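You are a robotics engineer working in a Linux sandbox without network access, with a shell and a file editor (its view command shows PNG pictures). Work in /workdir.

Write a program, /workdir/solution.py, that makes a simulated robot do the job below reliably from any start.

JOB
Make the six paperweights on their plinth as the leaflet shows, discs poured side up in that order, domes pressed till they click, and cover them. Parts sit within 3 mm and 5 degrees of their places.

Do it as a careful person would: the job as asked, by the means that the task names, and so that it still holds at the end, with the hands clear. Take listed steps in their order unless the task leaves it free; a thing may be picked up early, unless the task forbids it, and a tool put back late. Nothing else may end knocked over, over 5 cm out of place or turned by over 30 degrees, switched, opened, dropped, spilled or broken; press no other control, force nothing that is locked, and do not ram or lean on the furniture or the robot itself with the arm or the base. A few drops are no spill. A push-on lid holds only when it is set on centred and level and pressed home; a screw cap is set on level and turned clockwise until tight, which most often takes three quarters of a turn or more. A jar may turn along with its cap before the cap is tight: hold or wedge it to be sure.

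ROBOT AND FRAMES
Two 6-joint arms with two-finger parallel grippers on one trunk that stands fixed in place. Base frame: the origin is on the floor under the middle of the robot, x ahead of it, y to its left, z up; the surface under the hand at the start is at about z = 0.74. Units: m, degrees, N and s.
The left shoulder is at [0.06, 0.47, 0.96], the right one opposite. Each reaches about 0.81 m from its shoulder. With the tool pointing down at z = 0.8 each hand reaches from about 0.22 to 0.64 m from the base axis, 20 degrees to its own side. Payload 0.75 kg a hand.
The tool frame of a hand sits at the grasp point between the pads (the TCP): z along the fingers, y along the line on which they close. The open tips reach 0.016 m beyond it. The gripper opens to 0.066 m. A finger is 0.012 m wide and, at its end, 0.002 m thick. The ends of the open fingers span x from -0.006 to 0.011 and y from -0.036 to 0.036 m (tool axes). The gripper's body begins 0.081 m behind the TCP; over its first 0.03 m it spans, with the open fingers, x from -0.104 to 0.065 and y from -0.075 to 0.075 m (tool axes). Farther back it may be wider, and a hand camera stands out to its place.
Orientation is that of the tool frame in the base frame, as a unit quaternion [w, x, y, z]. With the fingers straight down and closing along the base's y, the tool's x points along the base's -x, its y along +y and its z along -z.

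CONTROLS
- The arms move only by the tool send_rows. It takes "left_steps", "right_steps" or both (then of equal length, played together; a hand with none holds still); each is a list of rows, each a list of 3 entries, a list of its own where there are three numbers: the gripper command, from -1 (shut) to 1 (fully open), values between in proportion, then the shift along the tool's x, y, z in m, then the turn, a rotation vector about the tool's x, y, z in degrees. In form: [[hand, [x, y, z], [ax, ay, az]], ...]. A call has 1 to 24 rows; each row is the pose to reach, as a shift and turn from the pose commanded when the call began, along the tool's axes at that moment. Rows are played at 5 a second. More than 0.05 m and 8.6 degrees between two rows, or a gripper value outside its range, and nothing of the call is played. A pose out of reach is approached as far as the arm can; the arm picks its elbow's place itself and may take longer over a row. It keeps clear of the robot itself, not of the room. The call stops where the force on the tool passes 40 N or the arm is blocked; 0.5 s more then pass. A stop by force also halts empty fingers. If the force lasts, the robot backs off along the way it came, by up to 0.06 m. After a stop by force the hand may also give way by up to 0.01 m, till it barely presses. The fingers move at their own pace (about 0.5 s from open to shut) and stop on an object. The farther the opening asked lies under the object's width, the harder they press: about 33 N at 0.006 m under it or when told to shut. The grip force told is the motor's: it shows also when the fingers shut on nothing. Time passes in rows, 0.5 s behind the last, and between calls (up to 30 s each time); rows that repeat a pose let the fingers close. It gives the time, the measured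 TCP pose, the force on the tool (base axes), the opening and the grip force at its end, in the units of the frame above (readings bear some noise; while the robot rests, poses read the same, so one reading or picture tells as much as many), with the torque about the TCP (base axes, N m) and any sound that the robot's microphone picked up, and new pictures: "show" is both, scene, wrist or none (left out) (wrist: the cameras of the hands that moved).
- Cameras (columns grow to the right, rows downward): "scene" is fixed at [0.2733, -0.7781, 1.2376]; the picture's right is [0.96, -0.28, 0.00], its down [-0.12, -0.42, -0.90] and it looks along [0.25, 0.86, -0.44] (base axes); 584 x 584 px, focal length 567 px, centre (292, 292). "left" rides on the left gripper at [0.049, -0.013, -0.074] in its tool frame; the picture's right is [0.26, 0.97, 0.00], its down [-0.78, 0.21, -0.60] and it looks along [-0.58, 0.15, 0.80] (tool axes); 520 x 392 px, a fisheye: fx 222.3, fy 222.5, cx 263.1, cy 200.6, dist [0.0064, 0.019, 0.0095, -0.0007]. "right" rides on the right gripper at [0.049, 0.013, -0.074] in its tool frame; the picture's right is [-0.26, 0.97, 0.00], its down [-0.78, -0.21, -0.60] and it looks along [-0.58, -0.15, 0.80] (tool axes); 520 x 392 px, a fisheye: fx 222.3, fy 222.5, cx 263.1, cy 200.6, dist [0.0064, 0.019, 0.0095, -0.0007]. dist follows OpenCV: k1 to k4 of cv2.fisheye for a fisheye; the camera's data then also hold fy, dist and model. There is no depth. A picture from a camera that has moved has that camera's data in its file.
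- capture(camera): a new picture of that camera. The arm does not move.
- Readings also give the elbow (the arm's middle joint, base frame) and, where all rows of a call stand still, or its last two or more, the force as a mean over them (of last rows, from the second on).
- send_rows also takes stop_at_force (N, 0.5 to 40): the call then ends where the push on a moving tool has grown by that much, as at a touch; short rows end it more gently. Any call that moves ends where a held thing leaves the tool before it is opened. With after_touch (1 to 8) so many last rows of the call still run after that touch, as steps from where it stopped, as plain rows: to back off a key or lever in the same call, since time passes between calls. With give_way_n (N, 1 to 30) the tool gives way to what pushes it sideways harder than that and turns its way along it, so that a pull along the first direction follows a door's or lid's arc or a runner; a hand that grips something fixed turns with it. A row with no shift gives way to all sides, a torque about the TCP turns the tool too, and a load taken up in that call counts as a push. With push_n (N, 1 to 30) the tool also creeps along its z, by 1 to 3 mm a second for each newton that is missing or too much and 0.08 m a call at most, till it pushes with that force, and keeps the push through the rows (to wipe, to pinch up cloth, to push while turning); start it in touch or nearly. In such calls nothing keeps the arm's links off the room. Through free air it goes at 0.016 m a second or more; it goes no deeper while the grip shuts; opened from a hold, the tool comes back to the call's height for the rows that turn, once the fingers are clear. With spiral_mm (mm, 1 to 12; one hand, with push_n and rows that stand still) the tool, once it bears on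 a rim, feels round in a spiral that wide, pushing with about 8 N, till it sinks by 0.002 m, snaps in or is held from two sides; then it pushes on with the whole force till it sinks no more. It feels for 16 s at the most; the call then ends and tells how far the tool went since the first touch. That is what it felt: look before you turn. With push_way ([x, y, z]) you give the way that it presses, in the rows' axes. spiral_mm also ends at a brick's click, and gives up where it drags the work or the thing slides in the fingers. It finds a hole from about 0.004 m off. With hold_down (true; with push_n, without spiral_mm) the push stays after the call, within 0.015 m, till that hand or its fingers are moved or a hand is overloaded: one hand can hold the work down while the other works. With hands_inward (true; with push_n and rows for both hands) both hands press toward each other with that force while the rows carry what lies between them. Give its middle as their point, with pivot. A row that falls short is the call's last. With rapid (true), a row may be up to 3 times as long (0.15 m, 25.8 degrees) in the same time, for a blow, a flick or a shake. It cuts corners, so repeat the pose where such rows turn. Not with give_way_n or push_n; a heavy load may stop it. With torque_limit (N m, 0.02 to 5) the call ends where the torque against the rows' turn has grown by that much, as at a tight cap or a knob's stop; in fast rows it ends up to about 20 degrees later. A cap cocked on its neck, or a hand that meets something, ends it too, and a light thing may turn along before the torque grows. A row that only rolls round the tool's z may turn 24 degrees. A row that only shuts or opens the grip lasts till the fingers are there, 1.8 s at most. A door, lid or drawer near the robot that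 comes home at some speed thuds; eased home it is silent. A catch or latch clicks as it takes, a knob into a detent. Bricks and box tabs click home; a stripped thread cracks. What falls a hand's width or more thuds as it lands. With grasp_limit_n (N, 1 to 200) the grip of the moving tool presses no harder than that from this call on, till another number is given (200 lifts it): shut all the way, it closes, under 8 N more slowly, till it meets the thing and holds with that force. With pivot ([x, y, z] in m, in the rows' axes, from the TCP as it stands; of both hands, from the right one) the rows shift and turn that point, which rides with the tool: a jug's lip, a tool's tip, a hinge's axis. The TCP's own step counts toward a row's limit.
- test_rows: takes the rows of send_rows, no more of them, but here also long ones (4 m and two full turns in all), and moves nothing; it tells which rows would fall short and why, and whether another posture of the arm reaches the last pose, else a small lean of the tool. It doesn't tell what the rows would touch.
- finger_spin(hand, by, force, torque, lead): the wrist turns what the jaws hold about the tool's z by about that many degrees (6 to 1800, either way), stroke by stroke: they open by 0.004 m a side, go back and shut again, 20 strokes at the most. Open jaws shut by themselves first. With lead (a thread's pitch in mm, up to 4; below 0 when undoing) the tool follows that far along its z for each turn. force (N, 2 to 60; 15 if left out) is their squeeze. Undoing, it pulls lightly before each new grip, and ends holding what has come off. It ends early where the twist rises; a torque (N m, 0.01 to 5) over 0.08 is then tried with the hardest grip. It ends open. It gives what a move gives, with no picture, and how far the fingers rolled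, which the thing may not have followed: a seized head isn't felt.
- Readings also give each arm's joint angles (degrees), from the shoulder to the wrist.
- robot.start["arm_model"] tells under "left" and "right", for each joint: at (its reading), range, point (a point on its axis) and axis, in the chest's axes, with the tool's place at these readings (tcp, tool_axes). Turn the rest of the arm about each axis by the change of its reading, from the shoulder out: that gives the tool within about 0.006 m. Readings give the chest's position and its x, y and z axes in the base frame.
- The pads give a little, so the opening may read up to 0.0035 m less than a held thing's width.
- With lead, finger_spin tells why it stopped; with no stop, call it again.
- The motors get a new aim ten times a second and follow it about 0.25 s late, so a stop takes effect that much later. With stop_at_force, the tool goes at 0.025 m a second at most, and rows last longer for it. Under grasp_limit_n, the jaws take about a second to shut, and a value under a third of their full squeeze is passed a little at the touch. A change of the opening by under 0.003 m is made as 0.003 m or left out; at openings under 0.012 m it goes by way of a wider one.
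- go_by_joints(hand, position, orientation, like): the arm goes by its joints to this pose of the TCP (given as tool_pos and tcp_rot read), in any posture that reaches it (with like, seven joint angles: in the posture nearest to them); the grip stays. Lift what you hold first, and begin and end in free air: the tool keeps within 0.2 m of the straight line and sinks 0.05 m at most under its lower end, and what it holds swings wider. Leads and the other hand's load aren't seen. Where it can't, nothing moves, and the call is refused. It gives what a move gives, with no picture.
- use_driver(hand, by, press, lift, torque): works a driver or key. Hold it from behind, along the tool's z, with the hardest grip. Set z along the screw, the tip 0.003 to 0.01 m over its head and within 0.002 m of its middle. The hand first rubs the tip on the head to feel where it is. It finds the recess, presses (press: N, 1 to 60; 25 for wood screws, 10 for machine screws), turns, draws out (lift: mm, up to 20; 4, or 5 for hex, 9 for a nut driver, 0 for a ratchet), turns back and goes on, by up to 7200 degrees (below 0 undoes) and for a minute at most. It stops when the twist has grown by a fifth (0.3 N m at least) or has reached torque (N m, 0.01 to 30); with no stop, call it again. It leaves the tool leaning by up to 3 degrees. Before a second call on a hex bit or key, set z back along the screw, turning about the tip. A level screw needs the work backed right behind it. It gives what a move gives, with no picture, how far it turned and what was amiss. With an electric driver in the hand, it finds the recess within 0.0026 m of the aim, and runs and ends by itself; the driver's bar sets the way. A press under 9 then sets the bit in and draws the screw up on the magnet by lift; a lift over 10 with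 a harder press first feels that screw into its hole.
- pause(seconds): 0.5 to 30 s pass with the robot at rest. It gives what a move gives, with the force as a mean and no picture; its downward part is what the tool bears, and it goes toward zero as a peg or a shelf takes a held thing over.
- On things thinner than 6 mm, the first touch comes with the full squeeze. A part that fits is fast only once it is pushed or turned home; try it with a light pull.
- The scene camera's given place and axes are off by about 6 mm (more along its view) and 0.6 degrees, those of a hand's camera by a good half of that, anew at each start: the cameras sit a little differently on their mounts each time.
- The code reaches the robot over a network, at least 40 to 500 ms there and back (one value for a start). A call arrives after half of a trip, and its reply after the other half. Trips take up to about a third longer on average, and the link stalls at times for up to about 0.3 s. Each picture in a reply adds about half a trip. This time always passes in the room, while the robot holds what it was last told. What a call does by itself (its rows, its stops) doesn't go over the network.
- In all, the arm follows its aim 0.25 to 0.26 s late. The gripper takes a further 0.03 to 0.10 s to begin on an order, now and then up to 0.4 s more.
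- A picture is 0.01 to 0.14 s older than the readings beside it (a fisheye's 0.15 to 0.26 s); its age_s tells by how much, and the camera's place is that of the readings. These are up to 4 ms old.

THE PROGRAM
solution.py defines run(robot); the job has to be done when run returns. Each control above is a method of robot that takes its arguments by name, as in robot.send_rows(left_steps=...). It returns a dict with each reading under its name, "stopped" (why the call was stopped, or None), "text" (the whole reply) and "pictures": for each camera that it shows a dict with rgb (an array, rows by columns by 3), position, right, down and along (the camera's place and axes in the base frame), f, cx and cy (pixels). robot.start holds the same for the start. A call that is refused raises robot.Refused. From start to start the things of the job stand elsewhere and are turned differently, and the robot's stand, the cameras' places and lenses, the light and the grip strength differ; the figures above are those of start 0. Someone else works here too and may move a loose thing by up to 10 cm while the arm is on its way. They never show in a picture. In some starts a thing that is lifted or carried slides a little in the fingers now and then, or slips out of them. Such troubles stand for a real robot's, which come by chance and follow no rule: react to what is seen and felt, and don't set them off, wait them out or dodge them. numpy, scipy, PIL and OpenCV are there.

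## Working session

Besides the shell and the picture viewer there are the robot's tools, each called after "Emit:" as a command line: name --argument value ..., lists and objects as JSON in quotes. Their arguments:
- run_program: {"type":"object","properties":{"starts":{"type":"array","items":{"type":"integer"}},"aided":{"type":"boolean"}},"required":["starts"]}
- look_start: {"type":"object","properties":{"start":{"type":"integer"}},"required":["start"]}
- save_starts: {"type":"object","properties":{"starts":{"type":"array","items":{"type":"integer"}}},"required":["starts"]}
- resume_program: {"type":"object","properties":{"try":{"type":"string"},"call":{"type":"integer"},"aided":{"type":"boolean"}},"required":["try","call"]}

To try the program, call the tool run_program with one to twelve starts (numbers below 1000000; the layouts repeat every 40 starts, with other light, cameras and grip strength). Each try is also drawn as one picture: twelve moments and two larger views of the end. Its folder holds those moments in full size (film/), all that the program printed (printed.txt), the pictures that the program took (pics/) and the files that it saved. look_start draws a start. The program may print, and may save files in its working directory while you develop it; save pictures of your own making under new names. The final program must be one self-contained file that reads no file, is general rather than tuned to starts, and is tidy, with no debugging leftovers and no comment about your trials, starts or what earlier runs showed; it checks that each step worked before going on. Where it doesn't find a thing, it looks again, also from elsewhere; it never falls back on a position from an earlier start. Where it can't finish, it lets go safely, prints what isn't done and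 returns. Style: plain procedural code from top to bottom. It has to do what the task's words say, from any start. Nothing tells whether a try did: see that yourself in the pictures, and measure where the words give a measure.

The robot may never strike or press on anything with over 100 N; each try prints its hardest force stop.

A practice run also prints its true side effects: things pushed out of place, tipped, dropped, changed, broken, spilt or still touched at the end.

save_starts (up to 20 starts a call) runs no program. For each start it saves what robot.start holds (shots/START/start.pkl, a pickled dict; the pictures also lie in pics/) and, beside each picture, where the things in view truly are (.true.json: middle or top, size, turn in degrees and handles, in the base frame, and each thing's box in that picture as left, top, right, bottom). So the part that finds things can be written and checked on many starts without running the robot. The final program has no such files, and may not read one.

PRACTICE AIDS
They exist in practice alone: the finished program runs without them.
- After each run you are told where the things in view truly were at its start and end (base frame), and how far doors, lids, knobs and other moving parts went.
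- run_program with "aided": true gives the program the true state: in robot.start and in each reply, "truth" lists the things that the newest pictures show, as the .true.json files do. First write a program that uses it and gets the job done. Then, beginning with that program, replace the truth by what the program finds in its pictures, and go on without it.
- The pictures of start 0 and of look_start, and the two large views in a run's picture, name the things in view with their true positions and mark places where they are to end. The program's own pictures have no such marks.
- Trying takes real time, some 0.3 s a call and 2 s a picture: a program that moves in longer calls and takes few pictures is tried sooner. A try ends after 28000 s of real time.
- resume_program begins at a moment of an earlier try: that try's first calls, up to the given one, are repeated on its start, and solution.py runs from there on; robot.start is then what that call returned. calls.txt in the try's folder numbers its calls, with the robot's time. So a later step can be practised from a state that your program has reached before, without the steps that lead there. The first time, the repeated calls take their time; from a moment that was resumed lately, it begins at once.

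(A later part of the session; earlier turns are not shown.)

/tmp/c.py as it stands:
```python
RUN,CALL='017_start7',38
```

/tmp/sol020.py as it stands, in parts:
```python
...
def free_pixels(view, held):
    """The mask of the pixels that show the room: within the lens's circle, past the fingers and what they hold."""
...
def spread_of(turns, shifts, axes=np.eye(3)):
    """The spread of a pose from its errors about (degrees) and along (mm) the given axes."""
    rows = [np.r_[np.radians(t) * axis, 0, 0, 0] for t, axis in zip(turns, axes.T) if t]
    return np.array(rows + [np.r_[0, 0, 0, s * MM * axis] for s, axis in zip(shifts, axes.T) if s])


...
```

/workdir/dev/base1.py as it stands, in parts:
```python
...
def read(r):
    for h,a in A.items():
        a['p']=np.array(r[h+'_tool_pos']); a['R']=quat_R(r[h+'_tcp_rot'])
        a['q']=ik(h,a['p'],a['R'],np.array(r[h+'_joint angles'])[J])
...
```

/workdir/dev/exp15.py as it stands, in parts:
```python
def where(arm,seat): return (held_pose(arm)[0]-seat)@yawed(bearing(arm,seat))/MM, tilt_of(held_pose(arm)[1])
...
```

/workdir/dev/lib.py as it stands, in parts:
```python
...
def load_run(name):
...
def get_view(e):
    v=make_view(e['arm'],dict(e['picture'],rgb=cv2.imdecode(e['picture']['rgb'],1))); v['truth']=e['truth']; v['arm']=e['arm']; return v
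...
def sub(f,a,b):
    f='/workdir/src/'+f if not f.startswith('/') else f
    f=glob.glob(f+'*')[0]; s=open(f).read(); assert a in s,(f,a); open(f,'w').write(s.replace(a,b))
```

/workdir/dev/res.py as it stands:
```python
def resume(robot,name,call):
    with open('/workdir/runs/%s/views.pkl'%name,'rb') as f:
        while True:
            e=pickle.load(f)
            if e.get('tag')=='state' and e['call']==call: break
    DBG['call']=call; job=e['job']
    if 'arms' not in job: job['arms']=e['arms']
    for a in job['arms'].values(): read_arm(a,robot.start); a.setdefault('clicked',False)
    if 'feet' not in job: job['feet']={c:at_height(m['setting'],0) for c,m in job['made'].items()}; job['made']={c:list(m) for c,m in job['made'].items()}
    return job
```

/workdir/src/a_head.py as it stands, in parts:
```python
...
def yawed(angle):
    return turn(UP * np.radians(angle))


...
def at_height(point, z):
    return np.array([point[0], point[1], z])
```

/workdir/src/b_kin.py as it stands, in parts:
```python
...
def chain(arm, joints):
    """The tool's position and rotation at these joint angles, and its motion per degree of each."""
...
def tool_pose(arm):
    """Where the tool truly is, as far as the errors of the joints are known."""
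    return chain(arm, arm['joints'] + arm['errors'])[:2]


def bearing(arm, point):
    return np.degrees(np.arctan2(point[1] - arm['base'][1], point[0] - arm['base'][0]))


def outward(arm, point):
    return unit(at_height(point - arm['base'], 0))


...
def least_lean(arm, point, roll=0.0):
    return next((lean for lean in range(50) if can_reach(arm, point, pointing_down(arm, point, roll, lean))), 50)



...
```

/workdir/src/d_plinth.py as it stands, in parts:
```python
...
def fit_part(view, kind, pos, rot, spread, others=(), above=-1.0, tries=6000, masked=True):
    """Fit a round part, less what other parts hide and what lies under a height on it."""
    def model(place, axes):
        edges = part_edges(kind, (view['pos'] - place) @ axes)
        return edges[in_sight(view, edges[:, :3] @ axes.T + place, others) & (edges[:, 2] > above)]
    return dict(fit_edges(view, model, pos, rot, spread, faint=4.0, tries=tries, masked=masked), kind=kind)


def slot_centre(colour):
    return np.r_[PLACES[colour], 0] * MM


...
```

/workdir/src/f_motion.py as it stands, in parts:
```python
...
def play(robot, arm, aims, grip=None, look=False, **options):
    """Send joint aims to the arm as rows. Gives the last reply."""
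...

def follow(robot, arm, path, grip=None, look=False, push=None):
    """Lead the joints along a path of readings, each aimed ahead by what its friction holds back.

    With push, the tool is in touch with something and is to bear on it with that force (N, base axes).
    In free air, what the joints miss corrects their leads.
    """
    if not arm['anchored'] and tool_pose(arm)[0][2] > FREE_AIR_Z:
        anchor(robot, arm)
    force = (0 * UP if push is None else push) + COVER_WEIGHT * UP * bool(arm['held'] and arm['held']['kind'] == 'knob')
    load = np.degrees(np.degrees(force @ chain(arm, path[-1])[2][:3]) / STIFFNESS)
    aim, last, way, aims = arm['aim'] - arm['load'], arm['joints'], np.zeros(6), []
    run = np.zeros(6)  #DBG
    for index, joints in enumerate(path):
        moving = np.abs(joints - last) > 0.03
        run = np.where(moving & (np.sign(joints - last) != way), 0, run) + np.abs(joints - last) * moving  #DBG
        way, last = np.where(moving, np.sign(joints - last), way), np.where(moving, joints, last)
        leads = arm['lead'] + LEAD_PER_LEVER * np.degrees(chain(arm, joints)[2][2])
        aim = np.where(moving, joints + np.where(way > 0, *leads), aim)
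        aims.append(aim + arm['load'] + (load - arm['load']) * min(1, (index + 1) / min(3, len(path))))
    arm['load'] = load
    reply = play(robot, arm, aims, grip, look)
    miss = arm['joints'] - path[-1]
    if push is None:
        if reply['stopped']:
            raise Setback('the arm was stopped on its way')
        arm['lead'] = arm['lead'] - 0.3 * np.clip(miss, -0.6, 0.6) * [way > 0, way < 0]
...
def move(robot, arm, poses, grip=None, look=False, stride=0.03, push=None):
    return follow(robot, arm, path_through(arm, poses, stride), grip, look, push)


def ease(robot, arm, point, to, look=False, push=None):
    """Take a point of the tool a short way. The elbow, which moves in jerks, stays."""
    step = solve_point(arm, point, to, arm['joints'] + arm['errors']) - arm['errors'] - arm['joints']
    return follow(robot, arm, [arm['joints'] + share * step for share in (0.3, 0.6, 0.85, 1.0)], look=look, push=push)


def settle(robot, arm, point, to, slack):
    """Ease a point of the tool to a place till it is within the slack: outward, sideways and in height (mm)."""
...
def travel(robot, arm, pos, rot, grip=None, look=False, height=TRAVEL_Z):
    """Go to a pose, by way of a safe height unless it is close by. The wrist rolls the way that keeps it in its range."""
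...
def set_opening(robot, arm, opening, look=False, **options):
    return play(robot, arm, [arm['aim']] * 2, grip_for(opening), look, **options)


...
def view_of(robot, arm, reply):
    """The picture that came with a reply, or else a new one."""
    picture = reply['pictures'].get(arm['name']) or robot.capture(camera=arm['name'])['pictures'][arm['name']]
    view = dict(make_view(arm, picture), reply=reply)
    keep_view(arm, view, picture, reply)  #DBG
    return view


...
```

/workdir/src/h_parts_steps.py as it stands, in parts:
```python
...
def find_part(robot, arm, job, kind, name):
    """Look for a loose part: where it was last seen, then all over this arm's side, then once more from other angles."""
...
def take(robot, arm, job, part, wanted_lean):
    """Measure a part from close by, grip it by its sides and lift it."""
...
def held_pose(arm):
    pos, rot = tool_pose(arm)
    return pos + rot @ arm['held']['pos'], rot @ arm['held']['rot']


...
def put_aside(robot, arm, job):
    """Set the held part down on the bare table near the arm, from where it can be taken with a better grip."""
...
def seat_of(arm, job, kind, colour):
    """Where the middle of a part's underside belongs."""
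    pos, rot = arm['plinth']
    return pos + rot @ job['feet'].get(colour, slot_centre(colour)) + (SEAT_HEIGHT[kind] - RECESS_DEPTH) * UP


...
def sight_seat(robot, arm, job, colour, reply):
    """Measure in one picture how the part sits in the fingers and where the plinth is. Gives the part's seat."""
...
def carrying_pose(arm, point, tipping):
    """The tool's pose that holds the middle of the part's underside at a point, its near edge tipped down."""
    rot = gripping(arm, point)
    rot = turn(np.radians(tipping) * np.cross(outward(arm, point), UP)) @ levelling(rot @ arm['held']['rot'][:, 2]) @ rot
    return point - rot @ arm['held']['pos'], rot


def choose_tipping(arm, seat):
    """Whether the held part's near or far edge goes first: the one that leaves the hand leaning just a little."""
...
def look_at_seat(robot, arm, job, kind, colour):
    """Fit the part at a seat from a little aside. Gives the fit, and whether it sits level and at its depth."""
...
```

View /workdir/v/a.png

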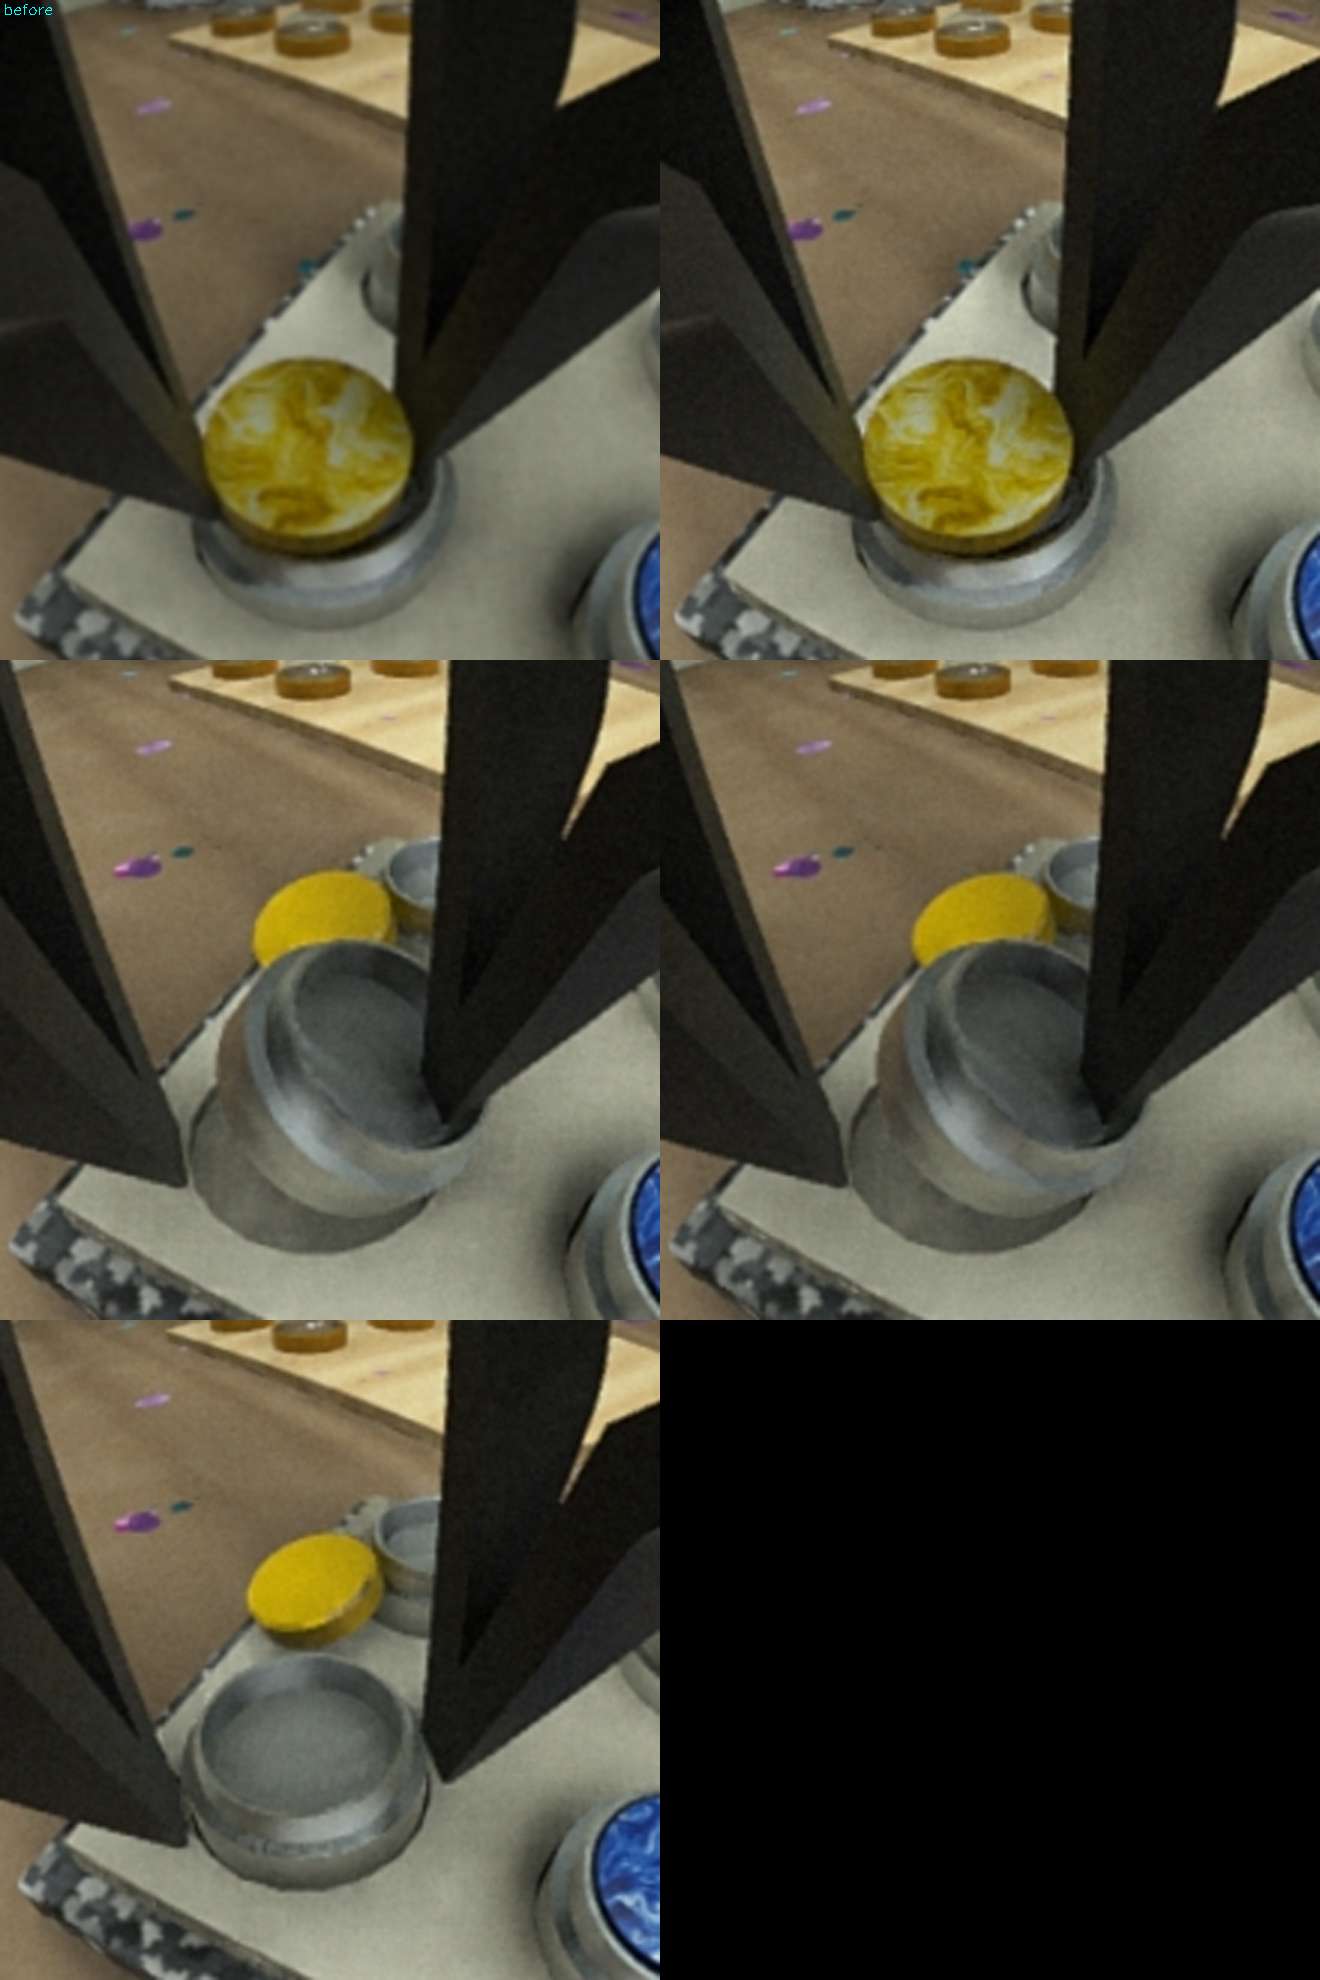

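```bash
cd /workdir; cat > solution.py <<'EOF'
import numpy as np, cv2
def run(robot):
    print(robot.start['right_opening'], robot.start['right_contact_force'], robot.start['right_tool_pos'])
    g = lambda mm: 2*mm/66-1
    r = robot.send_rows(right_steps=[[g(31.5),[0,0,0],[0,0,0]]]*2, show='wrist')
    print(r['right_opening'], r['right_contact_force'], r['right_tool_pos'])
    r = robot.send_rows(right_steps=[[g(31.5),[0.003,0,-0.006],[0,0,0]]]*3, show='wrist')
    print(r['right_opening'], r['right_contact_force'], r['right_tool_pos'])
    r = robot.send_rows(right_steps=[[g(31.5),[0.001,0,-0.01],[0,0,0]],[g(31.5),[0.003,0,-0.02],[0,0,0]],[g(31.5),[0.003,0,-0.02],[0,0,0]]], show='wrist')
    print(r['right_opening'], r['right_contact_force'], r['right_tool_pos'])
EOF
cat > dev/pv.py <<'EOF'
# pv.py run cam nc [x0 y0 x1 y1]: sheet of a run's raw pictures
import cv2,glob,numpy as np,sys
fs=sorted(glob.glob(glob.glob('/workdir/runs/%s*'%sys.argv[1])[0]+'/pics/*%s.png'%sys.argv[2])); nc=int(sys.argv[3])
x0,y0,x1,y1=map(int,sys.argv[4:8]) if len(sys.argv)>4 else (150,110,370,330)
ims=[cv2.resize(cv2.imread(f)[y0:y1,x0:x1],None,fx=2,fy=2,interpolation=cv2.INTER_CUBIC)[::-1,::-1] for f in fs[-12:]]
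while len(ims)%nc: ims.append(ims[0]*0)
cv2.imwrite('/workdir/v/a.png',np.vstack([np.hstack(ims[i:i+nc]) for i in range(0,len(ims),nc)]))
EOF
```

```text
(no output)
```

Emit:
resume_program --try "027_start11" --call 156

```text
start 11: the program ran to its end; ended at 372 s after 3 calls; force stops 0; side effects: pw yellow on the floor; picture: runs/029_start11/film.png
truly, at the start (base frame, m): slate plinth middle [0.468, -0.035, 0.752], turned -63.0 degrees; metal setting middle [0.455, 0.221, 0.758], turned -87.0 degrees; teal poured disc middle [0.435, -0.36, 0.759], turned -93.0 degrees; metal setting middle [0.459, 0.15, 0.758], turned -87.0 degrees; orange poured disc middle [0.493, -0.364, 0.759], turned -93.0 degrees; metal setting middle [0.527, 0.225, 0.758], turned -87.0 degrees; purple poured disc middle [0.443, -0.237, 0.759], turned -93.0 degrees; metal setting middle [0.531, 0.153, 0.758], turned -87.0 degrees; yellow poured disc middle [0.497, -0.302, 0.759], turned -93.0 degrees; metal setting middle [0.599, 0.229, 0.758], turned -87.0 degrees; blue poured disc middle [0.501, -0.24, 0.759], turned -93.0 degrees; metal setting middle [0.635, 0.127, 0.758], turned 22.0 degrees; pink poured disc middle [0.439, -0.298, 0.759], turned -93.0 degrees; clear cover middle [0.622, -0.309, 0.784], turned -93.0 degrees; glass dome middle [0.447, 0.365, 0.76], turned -87.0 degrees; glass dome middle [0.451, 0.293, 0.76], turned -87.0 degrees
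truly, at the end (base frame, m): slate plinth middle [0.334, -0.012, 0.752], turned -63.0 degrees; metal setting middle [0.333, -0.085, 0.77], turned -117.0 degrees; teal poured disc middle [0.435, -0.36, 0.759], turned -93.0 degrees; metal setting middle [0.303, -0.027, 0.77], turned -112.0 degrees; orange poured disc middle [0.493, -0.364, 0.759], turned -93.0 degrees; metal setting middle [0.271, 0.031, 0.772], turned -118.0 degrees; purple poured disc middle [0.443, -0.237, 0.759], turned -93.0 degrees; metal setting middle [0.393, -0.055, 0.77], turned -109.0 degrees; yellow poured disc middle [0.211, 0.196, 0.755], turned -56.0 degrees; metal setting middle [0.362, 0.003, 0.77], turned -115.0 degrees; blue poured disc middle [0.303, -0.026, 0.775], turned -52.0 degrees; metal setting middle [0.334, 0.061, 0.77], turned -3.0 degrees; pink poured disc middle [0.332, -0.086, 0.775], turned -62.0 degrees; clear cover middle [0.622, -0.309, 0.784], turned -93.0 degrees; glass dome middle [0.447, 0.365, 0.76], turned -87.0 degrees; glass dome middle [0.451, 0.293, 0.76], turned -87.0 degrees
0.0281 [-1.3, -1.3, 5.3] [0.2665, 0.0418, 0.7925]
0.0311 [-4.9, -9.0, 2.6] [0.2646, 0.0391, 0.7889]
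0.0311 [4.7, 18.2, -1.3] [0.2618, 0.0369, 0.7871]
0.0311 [6.1, 15.0, -6.3] [0.2613, 0.0254, 0.799]
```

```bash
cd /workdir && python3 dev/pv.py 029 right 3
```

```text
(no output)
```

View /workdir/v/a.png

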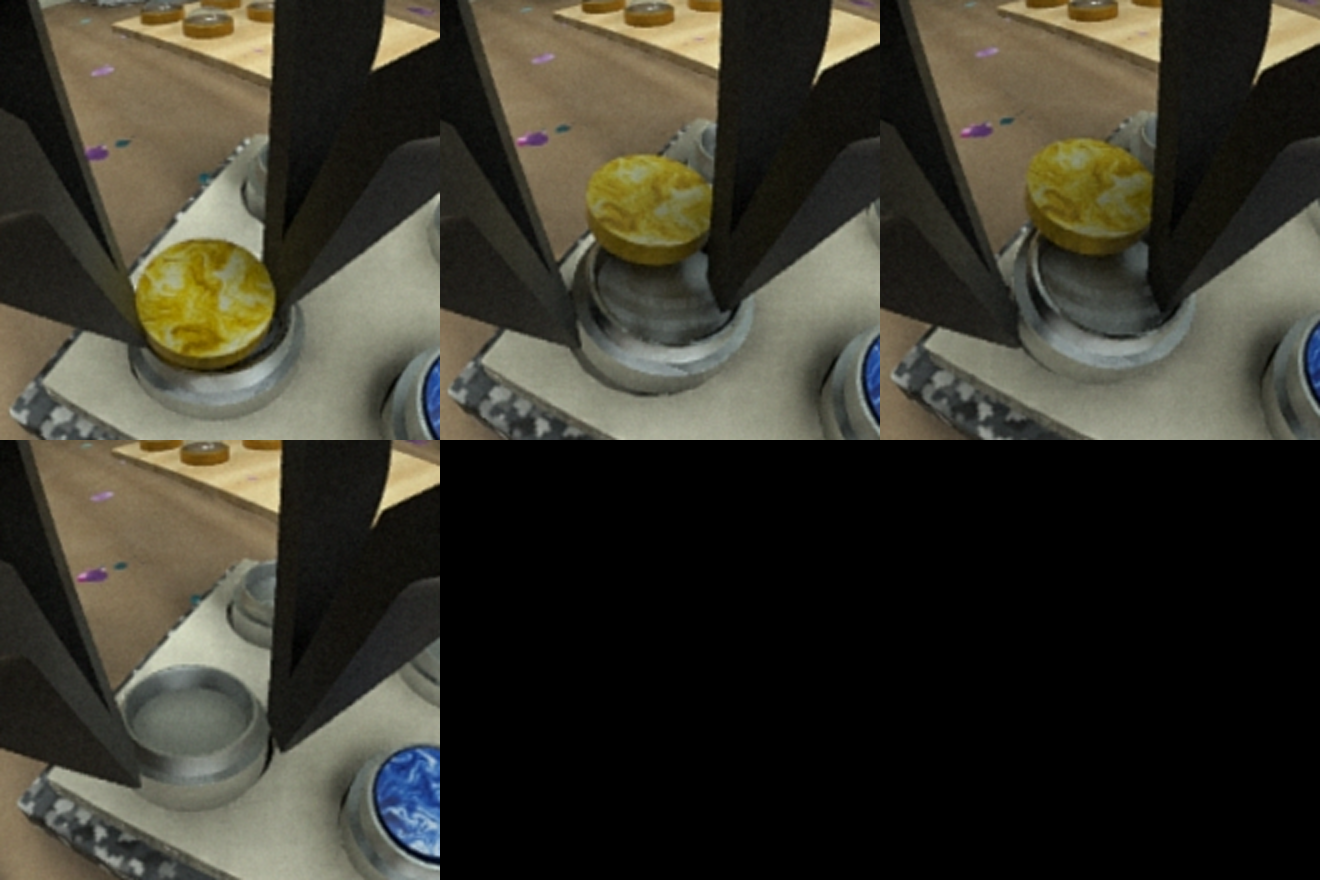

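```bash
cd /workdir; cat dev/t14.py; sed -n 1,200p src/d_plinth.py | grep -n "def " ; grep -n "def fit_part" -A42 src/d_plinth.py
```

```text
exec(open('/workdir/dev/lib.py').read())
import re
note=lambda *a:None
rows=[]
for d in sorted(x for p in sys.argv[1:] for x in glob.glob('/workdir/runs/'+p+'*')):
    name=os.path.basename(d); V,K=load_run(name); L=open(d+'/log.txt').read().split('\n')
    G={k['n']:k for k in K if k['tag']=='gap'}; out=[]
    for i,l in enumerate(L):
        m=re.match(r'c(\d+) v(\d+) stroke (\S+) along (\S+) off (\S+) depth (\S+) tilt (\S+)',l)
        if m and ' gap disc ' in L[i-1]:
            n=int(m[2]); col=L[i-1].split()[4]; v=get_view(V[n]); disc,pl=G[n]['fits']
            foot=pl['pos']+pl['rot']@slot_centre(col)-RECESS_DEPTH*UP
            f=fit_part(v,'setting',foot,pl['rot'],spread_of([5,5,0],[1.5,1.5,1]),[],RECESS_DEPTH,tries=12000)
            tl=tilt_of(pl['rot'].T@f['rot']); z=float(L[i-1].split()[-1][:-1]); hz=(v['tool_rot'].T@(disc['pos']-v['tool_pos']))[2]/MM
            rows.append((float(m[3]),float(m[4]),z,hz,float(m[7]),tl,f['quality'],(f['pos']-foot)[2]/MM))
            out.append('%s s%s a%.1f z%.1f h%.1f T%.0f/%.1f'%(col[:2],m[3],float(m[4]),z,hz,tl,rows[-1][-1]))
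    print(name,' | '.join(out))
r=np.array(rows); print(np.percentile(r,[5,25,50,75,95],axis=0)); print(np.polyfit(r[:,3],r[:,2],1))
4:def crosses_cylinder(points, eye, radius, low, high):
14:def in_sight(view, points, others):
24:def part_edges(kind, eye, count=44):
45:def fit_part(view, kind, pos, rot, spread, others=(), above=-1.0, tries=6000, masked=True):
47:    def model(place, axes):
53:def slot_centre(colour):
57:def parts_on(pos, rot, made):
63:def fit_plinth(view, pos, rot, spread, made):
67:    def model(place, axes):
75:def sight_axes(view, point):
82:def facing(rot, yaw):
87:def speckle(view, fit):
94:def search_plinth(view, last_yaw, made):
124:def calibrate_eye(arm, views):
139:def record_sighting(arm, view, fit, stand):
147:def calibrate_joints(arm):
151:    def misses(x):
45:def fit_part(view, kind, pos, rot, spread, others=(), above=-1.0, tries=6000, masked=True):
46-    """Fit a round part, less what other parts hide and what lies under a height on it."""
47-    def model(place, axes):
48-        edges = part_edges(kind, (view['pos'] - place) @ axes)
49-        return edges[in_sight(view, edges[:, :3] @ axes.T + place, others) & (edges[:, 2] > above)]
50-    return dict(fit_edges(view, model, pos, rot, spread, faint=4.0, tries=tries, masked=masked), kind=kind)
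51-
52-
53-def slot_centre(colour):
54-    return np.r_[PLACES[colour], 0] * MM
55-
56-
57-def parts_on(pos, rot, made):
58-    """The parts that stand on the plinth; made lists, by colour, the kinds that are in place."""
59-    return [dict(kind=kind, colour=colour, pos=pos + rot @ (slot_centre(colour) + (SEAT_HEIGHT[kind] - RECESS_DEPTH) * UP), rot=rot)
60-            for colour, kinds in made.items() for kind in kinds if kind != 'disc']
61-
62-
63-def fit_plinth(view, pos, rot, spread, made):
64-    """Fit the plate's edge and the rims of the recesses, less what the parts hide."""
65-    edges = np.vstack([box_edges(PLATE_HALF, 0, (56, 38), 1)] + [circle_edges(RECESS_RADIUS, 0, 36, -1, slot_centre(c)) for c in PLACES])
66-
67-    def model(place, axes):
68-        return edges[in_sight(view, edges[:, :3] @ axes.T + place, parts_on(place, axes, made))]
69-    finished = sum(len(kinds) for kinds in made.values()) == 18       # the cover may then dim the plate
70-    return fit_edges(view, model, pos, rot, spread, view['image'].min(2), faint=2.5 if finished else 5.0, tries=16000)
71-
72-
73-# ---------------------------------------------------------------- finding the plinth
74-
75-def sight_axes(view, point):
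76-    """Axes whose z runs from the camera to a point."""
77-    along = unit(point - view['pos'])
78-    across = unit(np.cross(view['rot'][:, 1], along))
79-    return np.stack([across, np.cross(along, across), along], 1)
80-
81-
82-def facing(rot, yaw):
83-    """Of the two turns in which the plinth looks the same, the one nearer to a yaw."""
84-    return rot if abs(wrapped(yaw_of(rot) - yaw)) <= 90 else rot @ yawed(180)
85-
86-
87-def speckle(view, fit):
```

```bash
cd /workdir && cat > dev/t15.py <<'EOF'
exec(open('/workdir/dev/lib.py').read())
import re
note=lambda *a:None
rows=[]
for d in sorted(x for p in sys.argv[1:] for x in glob.glob('/workdir/runs/'+p+'*')):
    name=os.path.basename(d); V,K=load_run(name); L=open(d+'/log.txt').read().split('\n')
    G={k['n']:k for k in K if k['tag']=='gap'}; out=[]
    for i,l in enumerate(L):
        m=re.match(r'c(\d+) v(\d+) gap disc (\S+) \[(\S+) (\S+) (\S+)\]',l)
        if m:
            n=int(m[2]); col=m[3]; v=get_view(V[n]); disc,pl=G[n]['fits']; gap=np.array([float(m[k]) for k in (4,5,6)])
            foot=pl['pos']+pl['rot']@slot_centre(col)-RECESS_DEPTH*UP
            f=fit_part(v,'setting',foot,pl['rot'],spread_of([0,0,0],[1.2,1.2,0]),[],RECESS_DEPTH,tries=3000)
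            ax=yawed(bearing(v['arm'],foot)); g2=(disc['pos']-f['pos'])@ax/MM; o=(f['pos']-foot)@ax/MM
            out.append(('\n ' if gap[2]>15 else '')+'%s[%.1f %.1f %.1f] d[%.1f %.1f] o[%.1f %.1f] q%.2f'%(col[:2],*gap,*g2[:2],*o[:2],f['quality']))
            rows.append([*gap,*g2[:2],*o[:2],f['quality'],f['count']])
    print(name,' | '.join(out))
r=np.array(rows); h=r[:,2]>15
for s in (h,~h): print(np.mean(r[s],0),np.std(r[s],0),'diff',np.mean(r[s,3:5]-r[s,:2],0),np.std(r[s,3:5]-r[s,:2],0))
EOF
python3 dev/t15.py 023_start5 023_start6 027 2>&1 | cut -c1-220
```

```text
023_start5 
 pi[3.7 1.8 32.9] d[4.0 1.8] o[0.7 0.3] q0.36 | pi[0.7 0.7 7.5] d[2.2 0.4] o[-0.4 0.5] q0.40 | pi[-1.9 1.8 7.5] d[0.2 1.4] o[-1.1 0.7] q0.42 | 
 bl[2.7 1.8 32.0] d[2.4 1.8] o[0.3 1.2] q0.46 | bl[-1.6 -0.8 7.8] d[-1.2 -0.5] o[-0.4 1.0] q0.53 | 
 ye[-1.9 1.1 29.8] d[-2.0 1.3] o[0.1 1.1] q0.48 | 
 ye[5.7 -0.0 33.7] d[5.7 -0.1] o[-0.0 1.3] q0.46 | ye[-1.4 -0.2 6.1] d[-0.3 0.3] o[-1.1 0.7] q0.50 | 
 pu[3.5 3.7 32.4] d[3.5 3.6] o[1.1 0.1] q0.46 | pu[-0.1 0.5 7.1] d[2.0 -0.1] o[-0.9 0.6] q0.47 | 
 or[0.4 -0.5 31.3] d[0.2 -0.6] o[0.9 0.7] q0.46 | or[-0.6 -1.2 7.4] d[-0.2 -1.2] o[0.4 0.6] q0.55 | 
 te[-0.9 0.6 30.7] d[-1.3 0.6] o[-0.5 -1.0] q0.43 | te[0.9 -1.0 6.2] d[0.9 -1.1] o[-0.8 -1.1] q0.48 | te[-1.0 -0.9 6.8] d[-2.7 -0.4] o[0.8 -1.6] q0.51
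023_start6 
 pi[0.5 0.0 30.2] d[0.6 0.1] o[0.5 0.8] q0.50 | pi[0.8 -0.3 4.3] d[1.1 -0.5] o[0.2 1.0] q0.56 | pi[-1.5 -0.6 4.9] d[0.3 -0.2] o[-1.4 0.4] q0.62 | 
 bl[2.1 1.7 29.0] d[2.3 1.9] o[0.8 -0.3] q0.46 | bl[-0.5 -0.6 6.2] d[0.2 -1.0] o[0.3 0.2] q0.51 | 
 ye[1.3 1.5 29.9] d[1.2 1.7] o[0.8 0.4] q0.43 | ye[-0.6 0.2 7.6] d[-0.7 0.3] o[0.8 0.4] q0.50 | 
 pu[4.6 1.5 32.7] d[4.5 1.5] o[0.3 1.4] q0.52 | pu[0.7 -1.5 6.2] d[1.6 -0.9] o[-0.8 0.8] q0.64 | pu[-1.8 -2.4 6.5] d[-0.4 -1.0] o[-1.3 -0.0] q0.56 | 
 or[1.3 1.7 30.0] d[1.2 2.0] o[-0.2 0.8] q0.54 | or[-1.4 -1.4 7.0] d[-0.8 -0.8] o[-0.8 0.4] q0.58 | 
 te[3.1 0.3 31.5] d[3.0 0.5] o[-0.2 -1.6] q0.46 | te[-0.4 0.8 7.1] d[-0.3 0.8] o[-0.4 -1.5] q0.51
027_start10 
 pi[2.2 1.4 28.6] d[2.2 1.6] o[0.7 1.2] q0.56 | pi[-0.6 -0.9 6.1] d[0.0 -0.6] o[0.0 1.0] q0.62 | 
 bl[3.4 0.0 29.2] d[3.4 0.3] o[-0.0 0.6] q0.49 | bl[0.8 0.9 6.0] d[1.6 1.1] o[-0.8 0.7] q0.65 | bl[-0.9 0.8 6.1] d[0.3 1.4] o[-1.3 0.4] q0.59 | 
 ye[2.6 0.7 29.3] d[2.7 0.9] o[0.8 1.0] q0.43 | ye[-1.1 -0.4 3.8] d[0.6 -0.3] o[-0.7 1.2] q0.59 | 
 pu[0.4 0.2 27.8] d[0.4 0.2] o[0.7 1.0] q0.52 | pu[-0.1 -0.3 6.1] d[-0.1 -0.2] o[0.7 0.9] q0.61 | 
 or[0.8 1.6 26.1] d[0.6 1.8] o[1.0 1.0] q0.50 | or[-0.6 -0.3 4.5] d[0.1 -0.2] o[0.3 1.1] q0.68 | 
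 te[0.2 1.1 27.1] d[0.1 1.3] o[-0.9 -1.3] q0.42 | te[-0.6 -0.7 6.2] d[-0.3 -0.4] o[-1.3 -1.3] q0.53
027_start11 
 pi[2.4 2.5 28.3] d[2.4 2.5] o[0.4 0.9] q0.49 | pi[-0.8 -0.2 5.8] d[0.3 -0.4] o[-0.7 1.0] q0.51 | 
 bl[6.0 -0.2 31.4] d[5.9 0.1] o[0.3 0.6] q0.44 | bl[-1.8 -0.6 6.7] d[-0.4 0.6] o[-1.3 -0.3] q0.45 | 
 ye[5.4 0.7 31.0] d[5.4 1.0] o[1.5 -0.0] q0.47 | ye[0.6 1.4 6.4] d[1.7 1.5] o[0.4 0.2] q0.46 | ye[-2.1 1.4 6.8] d[1.0 1.6] o[-1.6 -0.0] q0.43 | 
 ye[-1.1 3.3 27.4] d[0.7 5.0] o[-0.3 -1.4] q0.38 | ye[1.6 -0.2 5.5] d[0.9 0.3] o[2.3 -0.2] q0.45 | 
 pu[-1.7 0.5 30.5] d[-1.4 0.8] o[0.4 0.4] q0.51 | pu[0.5 -0.8 6.9] d[0.9 -0.5] o[0.2 0.5] q0.48 | pu[-1.6 -0.9 7.1] d[-0.2 -0.9] o[-0.7 0.7] q0.57 | 
 or[1.8 3.1 29.1] d[1.9 3.3] o[-0.5 1.1] q0.45 | or[-1.0 -0.4 7.6] d[-0.8 -0.0] o[-0.7 0.9] q0.59 | 
 te[4.4 -0.4 29.9] d[3.3 -2.2] o[0.8 0.6] q0.24 | te[-1.8 0.7 5.2] d[-2.4 -1.1] o[0.4 0.6] q0.23 | 
 te[7.3 -0.3 29.7] d[7.5 -1.1] o[-0.4 -0.5] q0.20 | 
 te[2.1 2.2 26.5] d[1.6 -0.4] o[0.2 1.4] q0.21 | te[-4.8 -0.0 3.6] d[-4.7 -0.5] o[-0.4 -0.7] q0.28 | 
 te[4.5 -0.3 33.8] d[4.5 -2.5] o[-0.2 1.0] q0.21 | te[-2.5 1.6 2.4] d[-2.4 -0.3] o[-0.4 0.7] q0.25 | 
 te[5.8 -1.7 30.8] d[6.5 -2.6] o[-0.9 -0.3] q0.20 | te[-3.0 0.0 7.0] d[-2.8 -1.4] o[-0.5 0.3] q0.22 | 
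 te[6.7 1.5 31.3] d[8.0 0.1] o[-1.5 0.2] q0.20 | te[-4.6 1.1 4.4] d[-3.8 -0.7] o[-1.0 0.6] q0.25 | 
 te[3.5 0.5 30.3] d[4.3 -0.8] o[-1.1 0.1] q0.19 | te[-1.8 0.7 2.8] d[-1.4 -1.1] o[-0.7 0.6] q0.22 | 
 te[4.7 -1.1 29.7] d[4.9 -3.0] o[-0.5 0.7] q0.22 | te[-3.1 0.1 4.4] d[-3.3 -0.9] o[-0.1 -0.2] q0.21 | 
 te[4.9 0.3 31.8] d[5.0 -1.6] o[-0.3 0.7] q0.20 | te[-2.7 0.2 3.2] d[-2.9 -1.3] o[-0.1 0.4] q0.18 | 
 te[4.2 -2.6 29.3] d[3.7 -4.1] o[0.2 0.4] q0.20 | te[-2.7 -0.1 4.8] d[-2.7 -1.9] o[-0.2 0.6] q0.21 | 
 te[9.0 1.6 32.0] d[8.5 0.1] o[0.1 0.4] q0.20 | te[-5.6 0.5 6.7] d[-4.8 -1.1] o[-1.1 0.4] q0.26 | 
 te[4.2 -0.2 31.7] d[4.1 -2.6] o[-0.3 1.2] q0.22 | te[-1.4 0.0 4.5] d[-1.3 -1.4] o[-0.3 0.3] q0.17 | 
 te[5.7 0.8 31.6] d[5.9 -1.3] o[-0.4 1.0] q0.20 | te[-2.5 0.2 4.6] d[-2.9 -1.7] o[0.1 0.7] q0.20
027_start12 
 pi[6.5 0.8 29.9] d[6.5 1.1] o[0.7 -0.0] q0.38 | pi[0.1 -0.6 6.5] d[1.0 -1.2] o[-0.4 0.9] q0.52 | pi[-2.1 -1.1 6.4] d[0.1 -1.4] o[-1.6 0.7] q0.51 | 
 bl[2.3 0.8 31.0] d[2.1 0.9] o[1.2 0.3] q0.39 | bl[-0.2 0.2 8.0] d[-0.1 0.1] o[0.9 0.5] q0.51 | 
 ye[1.6 1.9 30.1] d[1.5 2.2] o[1.8 -0.7] q0.45 | ye[-1.9 -0.5 4.6] d[0.1 -0.1] o[-0.3 -0.8] q0.47 | 
 pu[7.2 2.7 29.3] d[6.9 2.7] o[0.9 0.9] q0.47 | pu[-0.6 1.0 6.0] d[0.3 0.8] o[-0.2 1.2] q0.47 | 
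 or[2.2 -0.3 26.5] d[2.1 -0.8] o[1.0 1.0] q0.49 | or[-2.0 -0.7 5.9] d[-0.0 -0.4] o[-1.2 0.2] q0.40 | 
 te[-0.3 0.5 29.4] d[-0.7 0.6] o[0.3 1.2] q0.50 | te[-1.1 -0.6 6.8] d[-0.3 -0.1] o[-0.8 0.7] q0.48
027_start3 
 pi[3.1 0.4 30.3] d[2.9 0.5] o[1.1 0.0] q0.40 | pi[-1.9 0.2 5.9] d[-0.0 -0.3] o[-1.0 0.7] q0.53 | 
 bl[4.7 2.3 27.6] d[5.2 2.5] o[0.7 -0.5] q0.34 | bl[-2.5 0.0 5.5] d[0.1 -0.1] o[-1.5 -0.2] q0.40 | 
 ye[4.3 3.0 28.5] d[4.1 3.0] o[0.6 1.1] q0.39 | ye[1.0 -0.1 6.5] d[0.9 0.0] o[0.6 0.9] q0.51 | ye[-2.1 -0.5 6.6] d[-0.3 0.2] o[-1.3 0.3] q0.43 | 
 pu[3.5 -0.9 31.2] d[3.0 -1.0] o[-0.1 -1.4] q0.43 | pu[0.8 -1.4 6.9] d[0.5 -1.3] o[-0.3 -1.5] q0.48 | pu[-0.4 -1.2 7.0] d[-0.1 -1.4] o[-0.9 -1.2] q0.55
027_start9 
 pi[-0.2 2.0 25.9] d[-0.3 2.1] o[0.4 1.1] q0.53 | pi[-1.4 -1.1 4.9] d[0.1 -0.5] o[-1.2 0.6] q0.53 | 
 bl[3.4 2.1 31.0] d[3.4 2.0] o[0.9 1.4] q0.48 | bl[2.5 -0.9 6.6] d[2.4 -1.0] o[0.9 1.2] q0.56 | bl[-0.6 -1.6 6.4] d[0.4 -1.4] o[-0.1 1.0] q0.60 | 
 ye[4.1 -0.1 31.3] d[3.9 0.0] o[0.9 0.6] q0.41 | ye[1.9 -0.1 7.7] d[1.6 -0.1] o[1.0 0.7] q0.49 | ye[-0.9 -0.4 8.0] d[0.3 -0.0] o[-0.5 0.4] q0.44 | 
 pu[1.3 1.8 27.7] d[1.3 1.7] o[0.6 1.2] q0.47 | pu[-2.5 -0.1 5.9] d[-0.3 0.1] o[-1.5 0.9] q0.58 | 
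 or[-1.4 1.0 28.1] d[-1.6 0.9] o[-0.8 -1.3] q0.40 | or[-0.1 0.9 7.1] d[-0.2 0.9] o[-0.9 -1.4] q0.47 | 
 te[0.8 2.2 28.6] d[0.9 2.5] o[0.9 0.8] q0.39 | te[0.2 -1.2 6.1] d[1.6 -0.9] o[-0.4 0.8] q0.52 | te[-1.9 -1.8 6.2] d[0.2 -1.3] o[-1.1 0.7] q0.53
[  2.94   0.94  29.94   2.93   0.62   0.29   0.43   0.39 114.61] [2.47 1.27 1.86 2.5  1.79 0.69 0.81 0.11 7.75] diff [-0.   -0.31] [0.42 0.87]
[-1.07 -0.23  6.04 -0.3  -0.37 -0.43  0.33  0.46 48.11] [1.51 0.86 1.26 1.56 0.81 0.77 0.71 0.13 9.44] diff [ 0.77 -0.14] [0.9  0.77]
```

```bash
cd /workdir && cat src/i_cover.py | sed -n 95,178p; cat dev/build.py; grep -n "state" runs/027_start{3,9,10,11,12}/log.txt | head -0; python3 - <<'EOF'
exec(open('/workdir/dev/lib.py').read())
for d in sorted(glob.glob('/workdir/runs/023*')+glob.glob('/workdir/runs/027*')):
    V,K=load_run(os.path.basename(d))
    print(os.path.basename(d),[(k['kind'],k['call']) for k in K if k['tag']=='state' and k['colour'] in('pink','')])
EOF
```

```text
def carry_cover(robot, arm, job):
    """Lift the cover, draw it in, and take it over the plinth, keeping it level."""
    pos, rot = held_pose(arm)
    seat, axes = cover_seat(arm, yaw_of(rot) + bearing(arm, arm['plinth'][0]) - bearing(arm, pos))
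    if flat_distance(pos, seat) < 8 * MM and abs(yaw_of(rot.T @ axes)) < 4:
        return
    high, rot = seat[2] + 0.056, levelling(rot[:, 2]) @ rot
    inside = at_height(pos, high) - max(0.0, flat_distance(pos, arm['base']) - 0.6) * outward(arm, pos)
    lifted, tool = holding_pose(arm, at_height(pos, high if flat_distance(pos, seat) < 0.3 else min(high, pos[2] + 0.018)), rot)
    move(robot, arm, [(within_reach(arm, lifted, tool), tool), holding_pose(arm, inside, rot)], stride=0.015)
    sight_cover_seat(robot, arm, job, move(robot, arm, [holding_pose(arm, at_height(seat, high), axes)], look=True, stride=0.02))


def sight_cover_seat(robot, arm, job, reply):
    """Measure the held cover and the plinth under it in one picture. Gives the cover's seat."""
    refit_plinth(sight_cover(robot, arm, reply), arm, job['made'])
    keep('fit', fits=DBG['cover'] + [DBG['plinth']])  #DBG
    return cover_seat(arm, yaw_of(held_pose(arm)[1]))


def lower_cover(robot, arm, job):
    """Line the cover up just over the plate and lower it; slide it to and fro if a wall comes to rest on the plate."""
    seat, axes = cover_seat(arm, yaw_of(held_pose(arm)[1]))
    for _ in range(4):
        for _ in range(4):
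            reply = move(robot, arm, [holding_pose(arm, seat + (LEDGE_DEPTH + 8 * MM) * UP, axes)], look=True, stride=0.008)
            seat, axes = sight_cover_seat(robot, arm, job, reply)
            twist = np.degrees(turn_of(axes.T @ held_pose(arm)[1]))
            note('twist', twist, (held_pose(arm)[0] - seat) @ yawed(bearing(arm, seat)) / MM)  #DBG
            if abs(twist[2]) < 0.35 and np.hypot(*twist[:2]) < 1.0 and flat_distance(held_pose(arm)[0], seat) < 4 * MM:
                break
        foot = arm['held']['pos'] - KNOB_Z * arm['held']['rot'][:, 2]
        settle(robot, arm, foot, seat - KNOB_Z * axes[:, 2] + (LEDGE_DEPTH + 4.5 * MM) * UP, (0.9, 0.6, 2.0))
        way, beyond = outward(arm, seat), 0.7 * MM
        for _ in range(3):
            to = seat - KNOB_Z * axes[:, 2] + (LEDGE_DEPTH - 5 * MM) * UP - beyond * way
            seat, axes = sight_cover_seat(robot, arm, job, ease(robot, arm, foot, to, look=True, push=0 * UP))
            pos, rot = held_pose(arm)
            beyond = np.clip((pos - KNOB_Z * rot[:, 2] - seat + KNOB_Z * axes[:, 2]) @ way, -2 * MM, 2 * MM)
            if is_over_plate(arm, pos, rot, LEDGE_DEPTH - 1.5 * MM):
                ease(robot, arm, foot, seat - KNOB_Z * axes[:, 2] - 2 * MM * UP - 0.7 * MM * way, push=-COVER_WEIGHT * UP)
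                note('down', (held_pose(arm)[0] - seat) / MM)  #DBG
                return


def add_cover(robot, arm, job):
    """Set the cover on the plinth's ledge, and take it up again as long as it does not sit there."""
    job['mistaken'], trouble, cover, drawn = [], None, None, False
    for _ in range(8):
        note('===== cover')  #DBG
        try:
            if isinstance(trouble, PlinthMoved):
                follow_plinth(robot, arm, job)
            trouble = None
            if not arm['held']:
                if cover is None:
                    knob = find_part(robot, arm, job, 'knob', 'knob')
                    job['mistaken'].append(knob['pos'])
                    cover = measure_cover(robot, arm, knob['pos'], range(0, 180, 10))[0]
                    job['mistaken'].pop()
                knob, rot, cover = dict(cover, rot=np.eye(3), around=[]), cover['rot'], None
                take(robot, arm, job, knob, 0)
                arm['held']['rot'] = tool_pose(arm)[1].T @ rot
                if 'cover stood' not in job or flat_distance(held_pose(arm)[0], arm['plinth'][0]) > 0.25:
                    job['cover stood'] = held_pose(arm)
                if attitude(arm, *tool_pose(arm))[1] > 25 and not drawn:
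                    draw_cover_nearer(robot, arm, job)
                    drawn = True
                    continue
                sight_cover(robot, arm, dict(pictures={}))
            carry_cover(robot, arm, job)
            lower_cover(robot, arm, job)
            job['last seen'], rot = held_pose(arm)
            let_go(robot, arm)
            cover, view = measure_cover(robot, arm, job['last seen'], [yaw_of(rot)])
            if is_covered(view, arm, job, cover):
                return
        except Setback as setback:
            note('SETBACK', setback)  #DBG
            trouble = setback
            if isinstance(setback, Slipped):
                job['last seen'] = tool_pose(arm)[0]
    raise Failed('the cover does not sit on the plinth')
# build.py [final | extra files...]: src/*.py -> solution.py
import sys,glob,re
src=''.join(open(f).read() for f in sorted(glob.glob('/workdir/src/*.py')))
if sys.argv[1:]==['final']:
    src=''.join(l for l in src.splitlines(True) if '#DBG' not in l)
else:
    src+=open('/workdir/dev/dbg.py').read()+''.join(open(f).read() for f in sys.argv[1:])
src=re.sub(r'\n{4,}','\n\n\n',src).rstrip()+'\n'
compile(src,'solution.py','exec'); open('/workdir/solution.py','w').write(src); print(src.count('\n'),'lines')
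023_start3 []
023_start5 [('setting', 29), ('setting', 36), ('disc', 119), ('dome', 208), ('cover', 333)]
023_start6 [('setting', 30), ('disc', 108), ('dome', 193), ('cover', 320)]
023_start8 [('setting', 50), ('disc', 149), ('dome', 230), ('cover', 366)]
027_start10 [('setting', 32), ('disc', 109), ('dome', 195), ('cover', 318)]
027_start11 [('setting', 32), ('disc', 116)]
027_start12 [('setting', 31), ('disc', 129), ('dome', 213), ('cover', 340)]
027_start3 [('setting', 57), ('disc', 152)]
027_start9 [('setting', 42), ('disc', 124), ('dome', 210), ('cover', 335)]
```

```bash
cd /workdir && python3 - <<'EOF'
exec(open('/workdir/dev/lib.py').read())
sub('f_motion','''        leads = arm['lead'] + LEAD_PER_LEVER * np.degrees(chain(arm, joints)[2][2])
        aim = np.where(moving, joints + np.where(way > 0, *leads), aim)''','''        aim = np.where(moving, joints + np.where(way > 0, *leads_at(arm, joints)), aim)''')
sub('f_motion','''def follow(robot, arm, path''','''def leads_at(arm, joints):
    return arm['lead'] + LEAD_PER_LEVER * np.degrees(chain(arm, joints)[2][2])


def relax(robot, arm, look=False):
    """Take the push off the tool where it stands, so that it does not spring forward when it lets go."""
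    arm['load'] = np.zeros(6)
    return play(robot, arm, [arm['joints'] + leads_at(arm, arm['joints']).mean(0)] * 2, look=look)


def follow(robot, arm, path''')
EOF
cat > dev/exp20.py <<'EOF'
def sight2(robot, arm, job, colour, reply):
    view = view_of(robot, arm, reply)
    seat = sight_seat(robot, arm, job, colour, reply)
    view['free'] = free_pixels(view, arm['held'])
    pos, rot = arm['plinth']
    f = fit_part(view, 'setting', pos + rot @ slot_centre(colour) - RECESS_DEPTH * UP, rot, spread_of([0, 0, 0], [1.2, 1.2, 0]), [], RECESS_DEPTH, tries=3000)
    job['feet'][colour] = at_height(rot.T @ (f['pos'] - pos), 0)
    return seat_of(arm, job, 'disc', colour), f['quality']

def run(robot):
    job=resume(robot,RUN,CALL); arm=job['arms']['right']; kind='disc'; job['mistaken']=[]
    for colour,lat in zip(PLACES,LATS):
      try:
        note('=====',kind,colour,lat)
        seat=seat_of(arm,job,kind,colour)
        part=find_part(robot,arm,job,kind,colour)
        take(robot,arm,job,part,max(0, least_lean(arm, seat + 0.015 * UP) - 6))
        tipping=choose_tipping(arm,seat); way=-outward(arm,seat)*np.sign(tipping); side=np.cross(UP,outward(arm,seat))
        reply = travel(robot, arm, *carrying_pose(arm, seat - 3 * MM * way + 30 * MM * UP, tipping), look=True)
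        seat,q=sight2(robot,arm,job,colour,reply)
        start = seat - 3 * MM * way + 15 * MM * UP + lat*MM*side
        move(robot, arm, [carrying_pose(arm, start, tipping)], stride=0.006)
        settle(robot, arm, arm['held']['pos'], start, (1.5, 1.0, 2.0))
        z=max(6.0,26-arm['held']['pos'][2]/MM)-SINK
        ease(robot, arm, arm['held']['pos'], at_height(start, seat[2] + z * MM), push=0 * UP)
        for stroke in (1.0,2.0,3.0):
            ease(robot, arm, arm['held']['pos'], seat + stroke*MM*way + z*MM*UP + lat*MM*side, push=0 * UP)
            before=held_pose(arm)[0]
            reply=relax(robot,arm,look=True); moved=held_pose(arm)[0]-before
            seat,q=sight2(robot,arm,job,colour,reply)
            gap=(held_pose(arm)[0]-seat)@yawed(bearing(arm,seat))/MM
            note('STROKE',stroke,'z',z,'gap',gap,'relax',moved@yawed(bearing(arm,seat))/MM,'q',q,'tip',tipping)
            if (held_pose(arm)[0]-seat)@way>-1.0*MM: break
        before=tool_pose(arm)[0]; arm['held']=None
        view_of(robot,arm,set_opening(robot,arm,0.032,look=True))
        pos,rot=tool_pose(arm); note('OPEN',(pos-before)@yawed(bearing(arm,seat))/MM)
        move(robot, arm, [(pos + 0.02 * UP, rot)], stride=0.01)
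        fit,seated=look_at_seat(robot,arm,job,kind,colour)
        job['made'][colour].append(kind); job.pop('last seen',None)
        print(colour,np.round(gap,1),seated)
      except Setback as e:
        note('SETBACK',e); print(colour,e)
        if arm['held']: put_aside(robot,arm,job)
EOF
echo "RUN,CALL,LATS,SINK='027_start11',116,[0,1,-1,1.7,-1.7,2.4],0.5" > /tmp/c.py; python3 dev/build.py dev/res.py /tmp/c.py dev/exp20.py
```

```text
1566 lines
```

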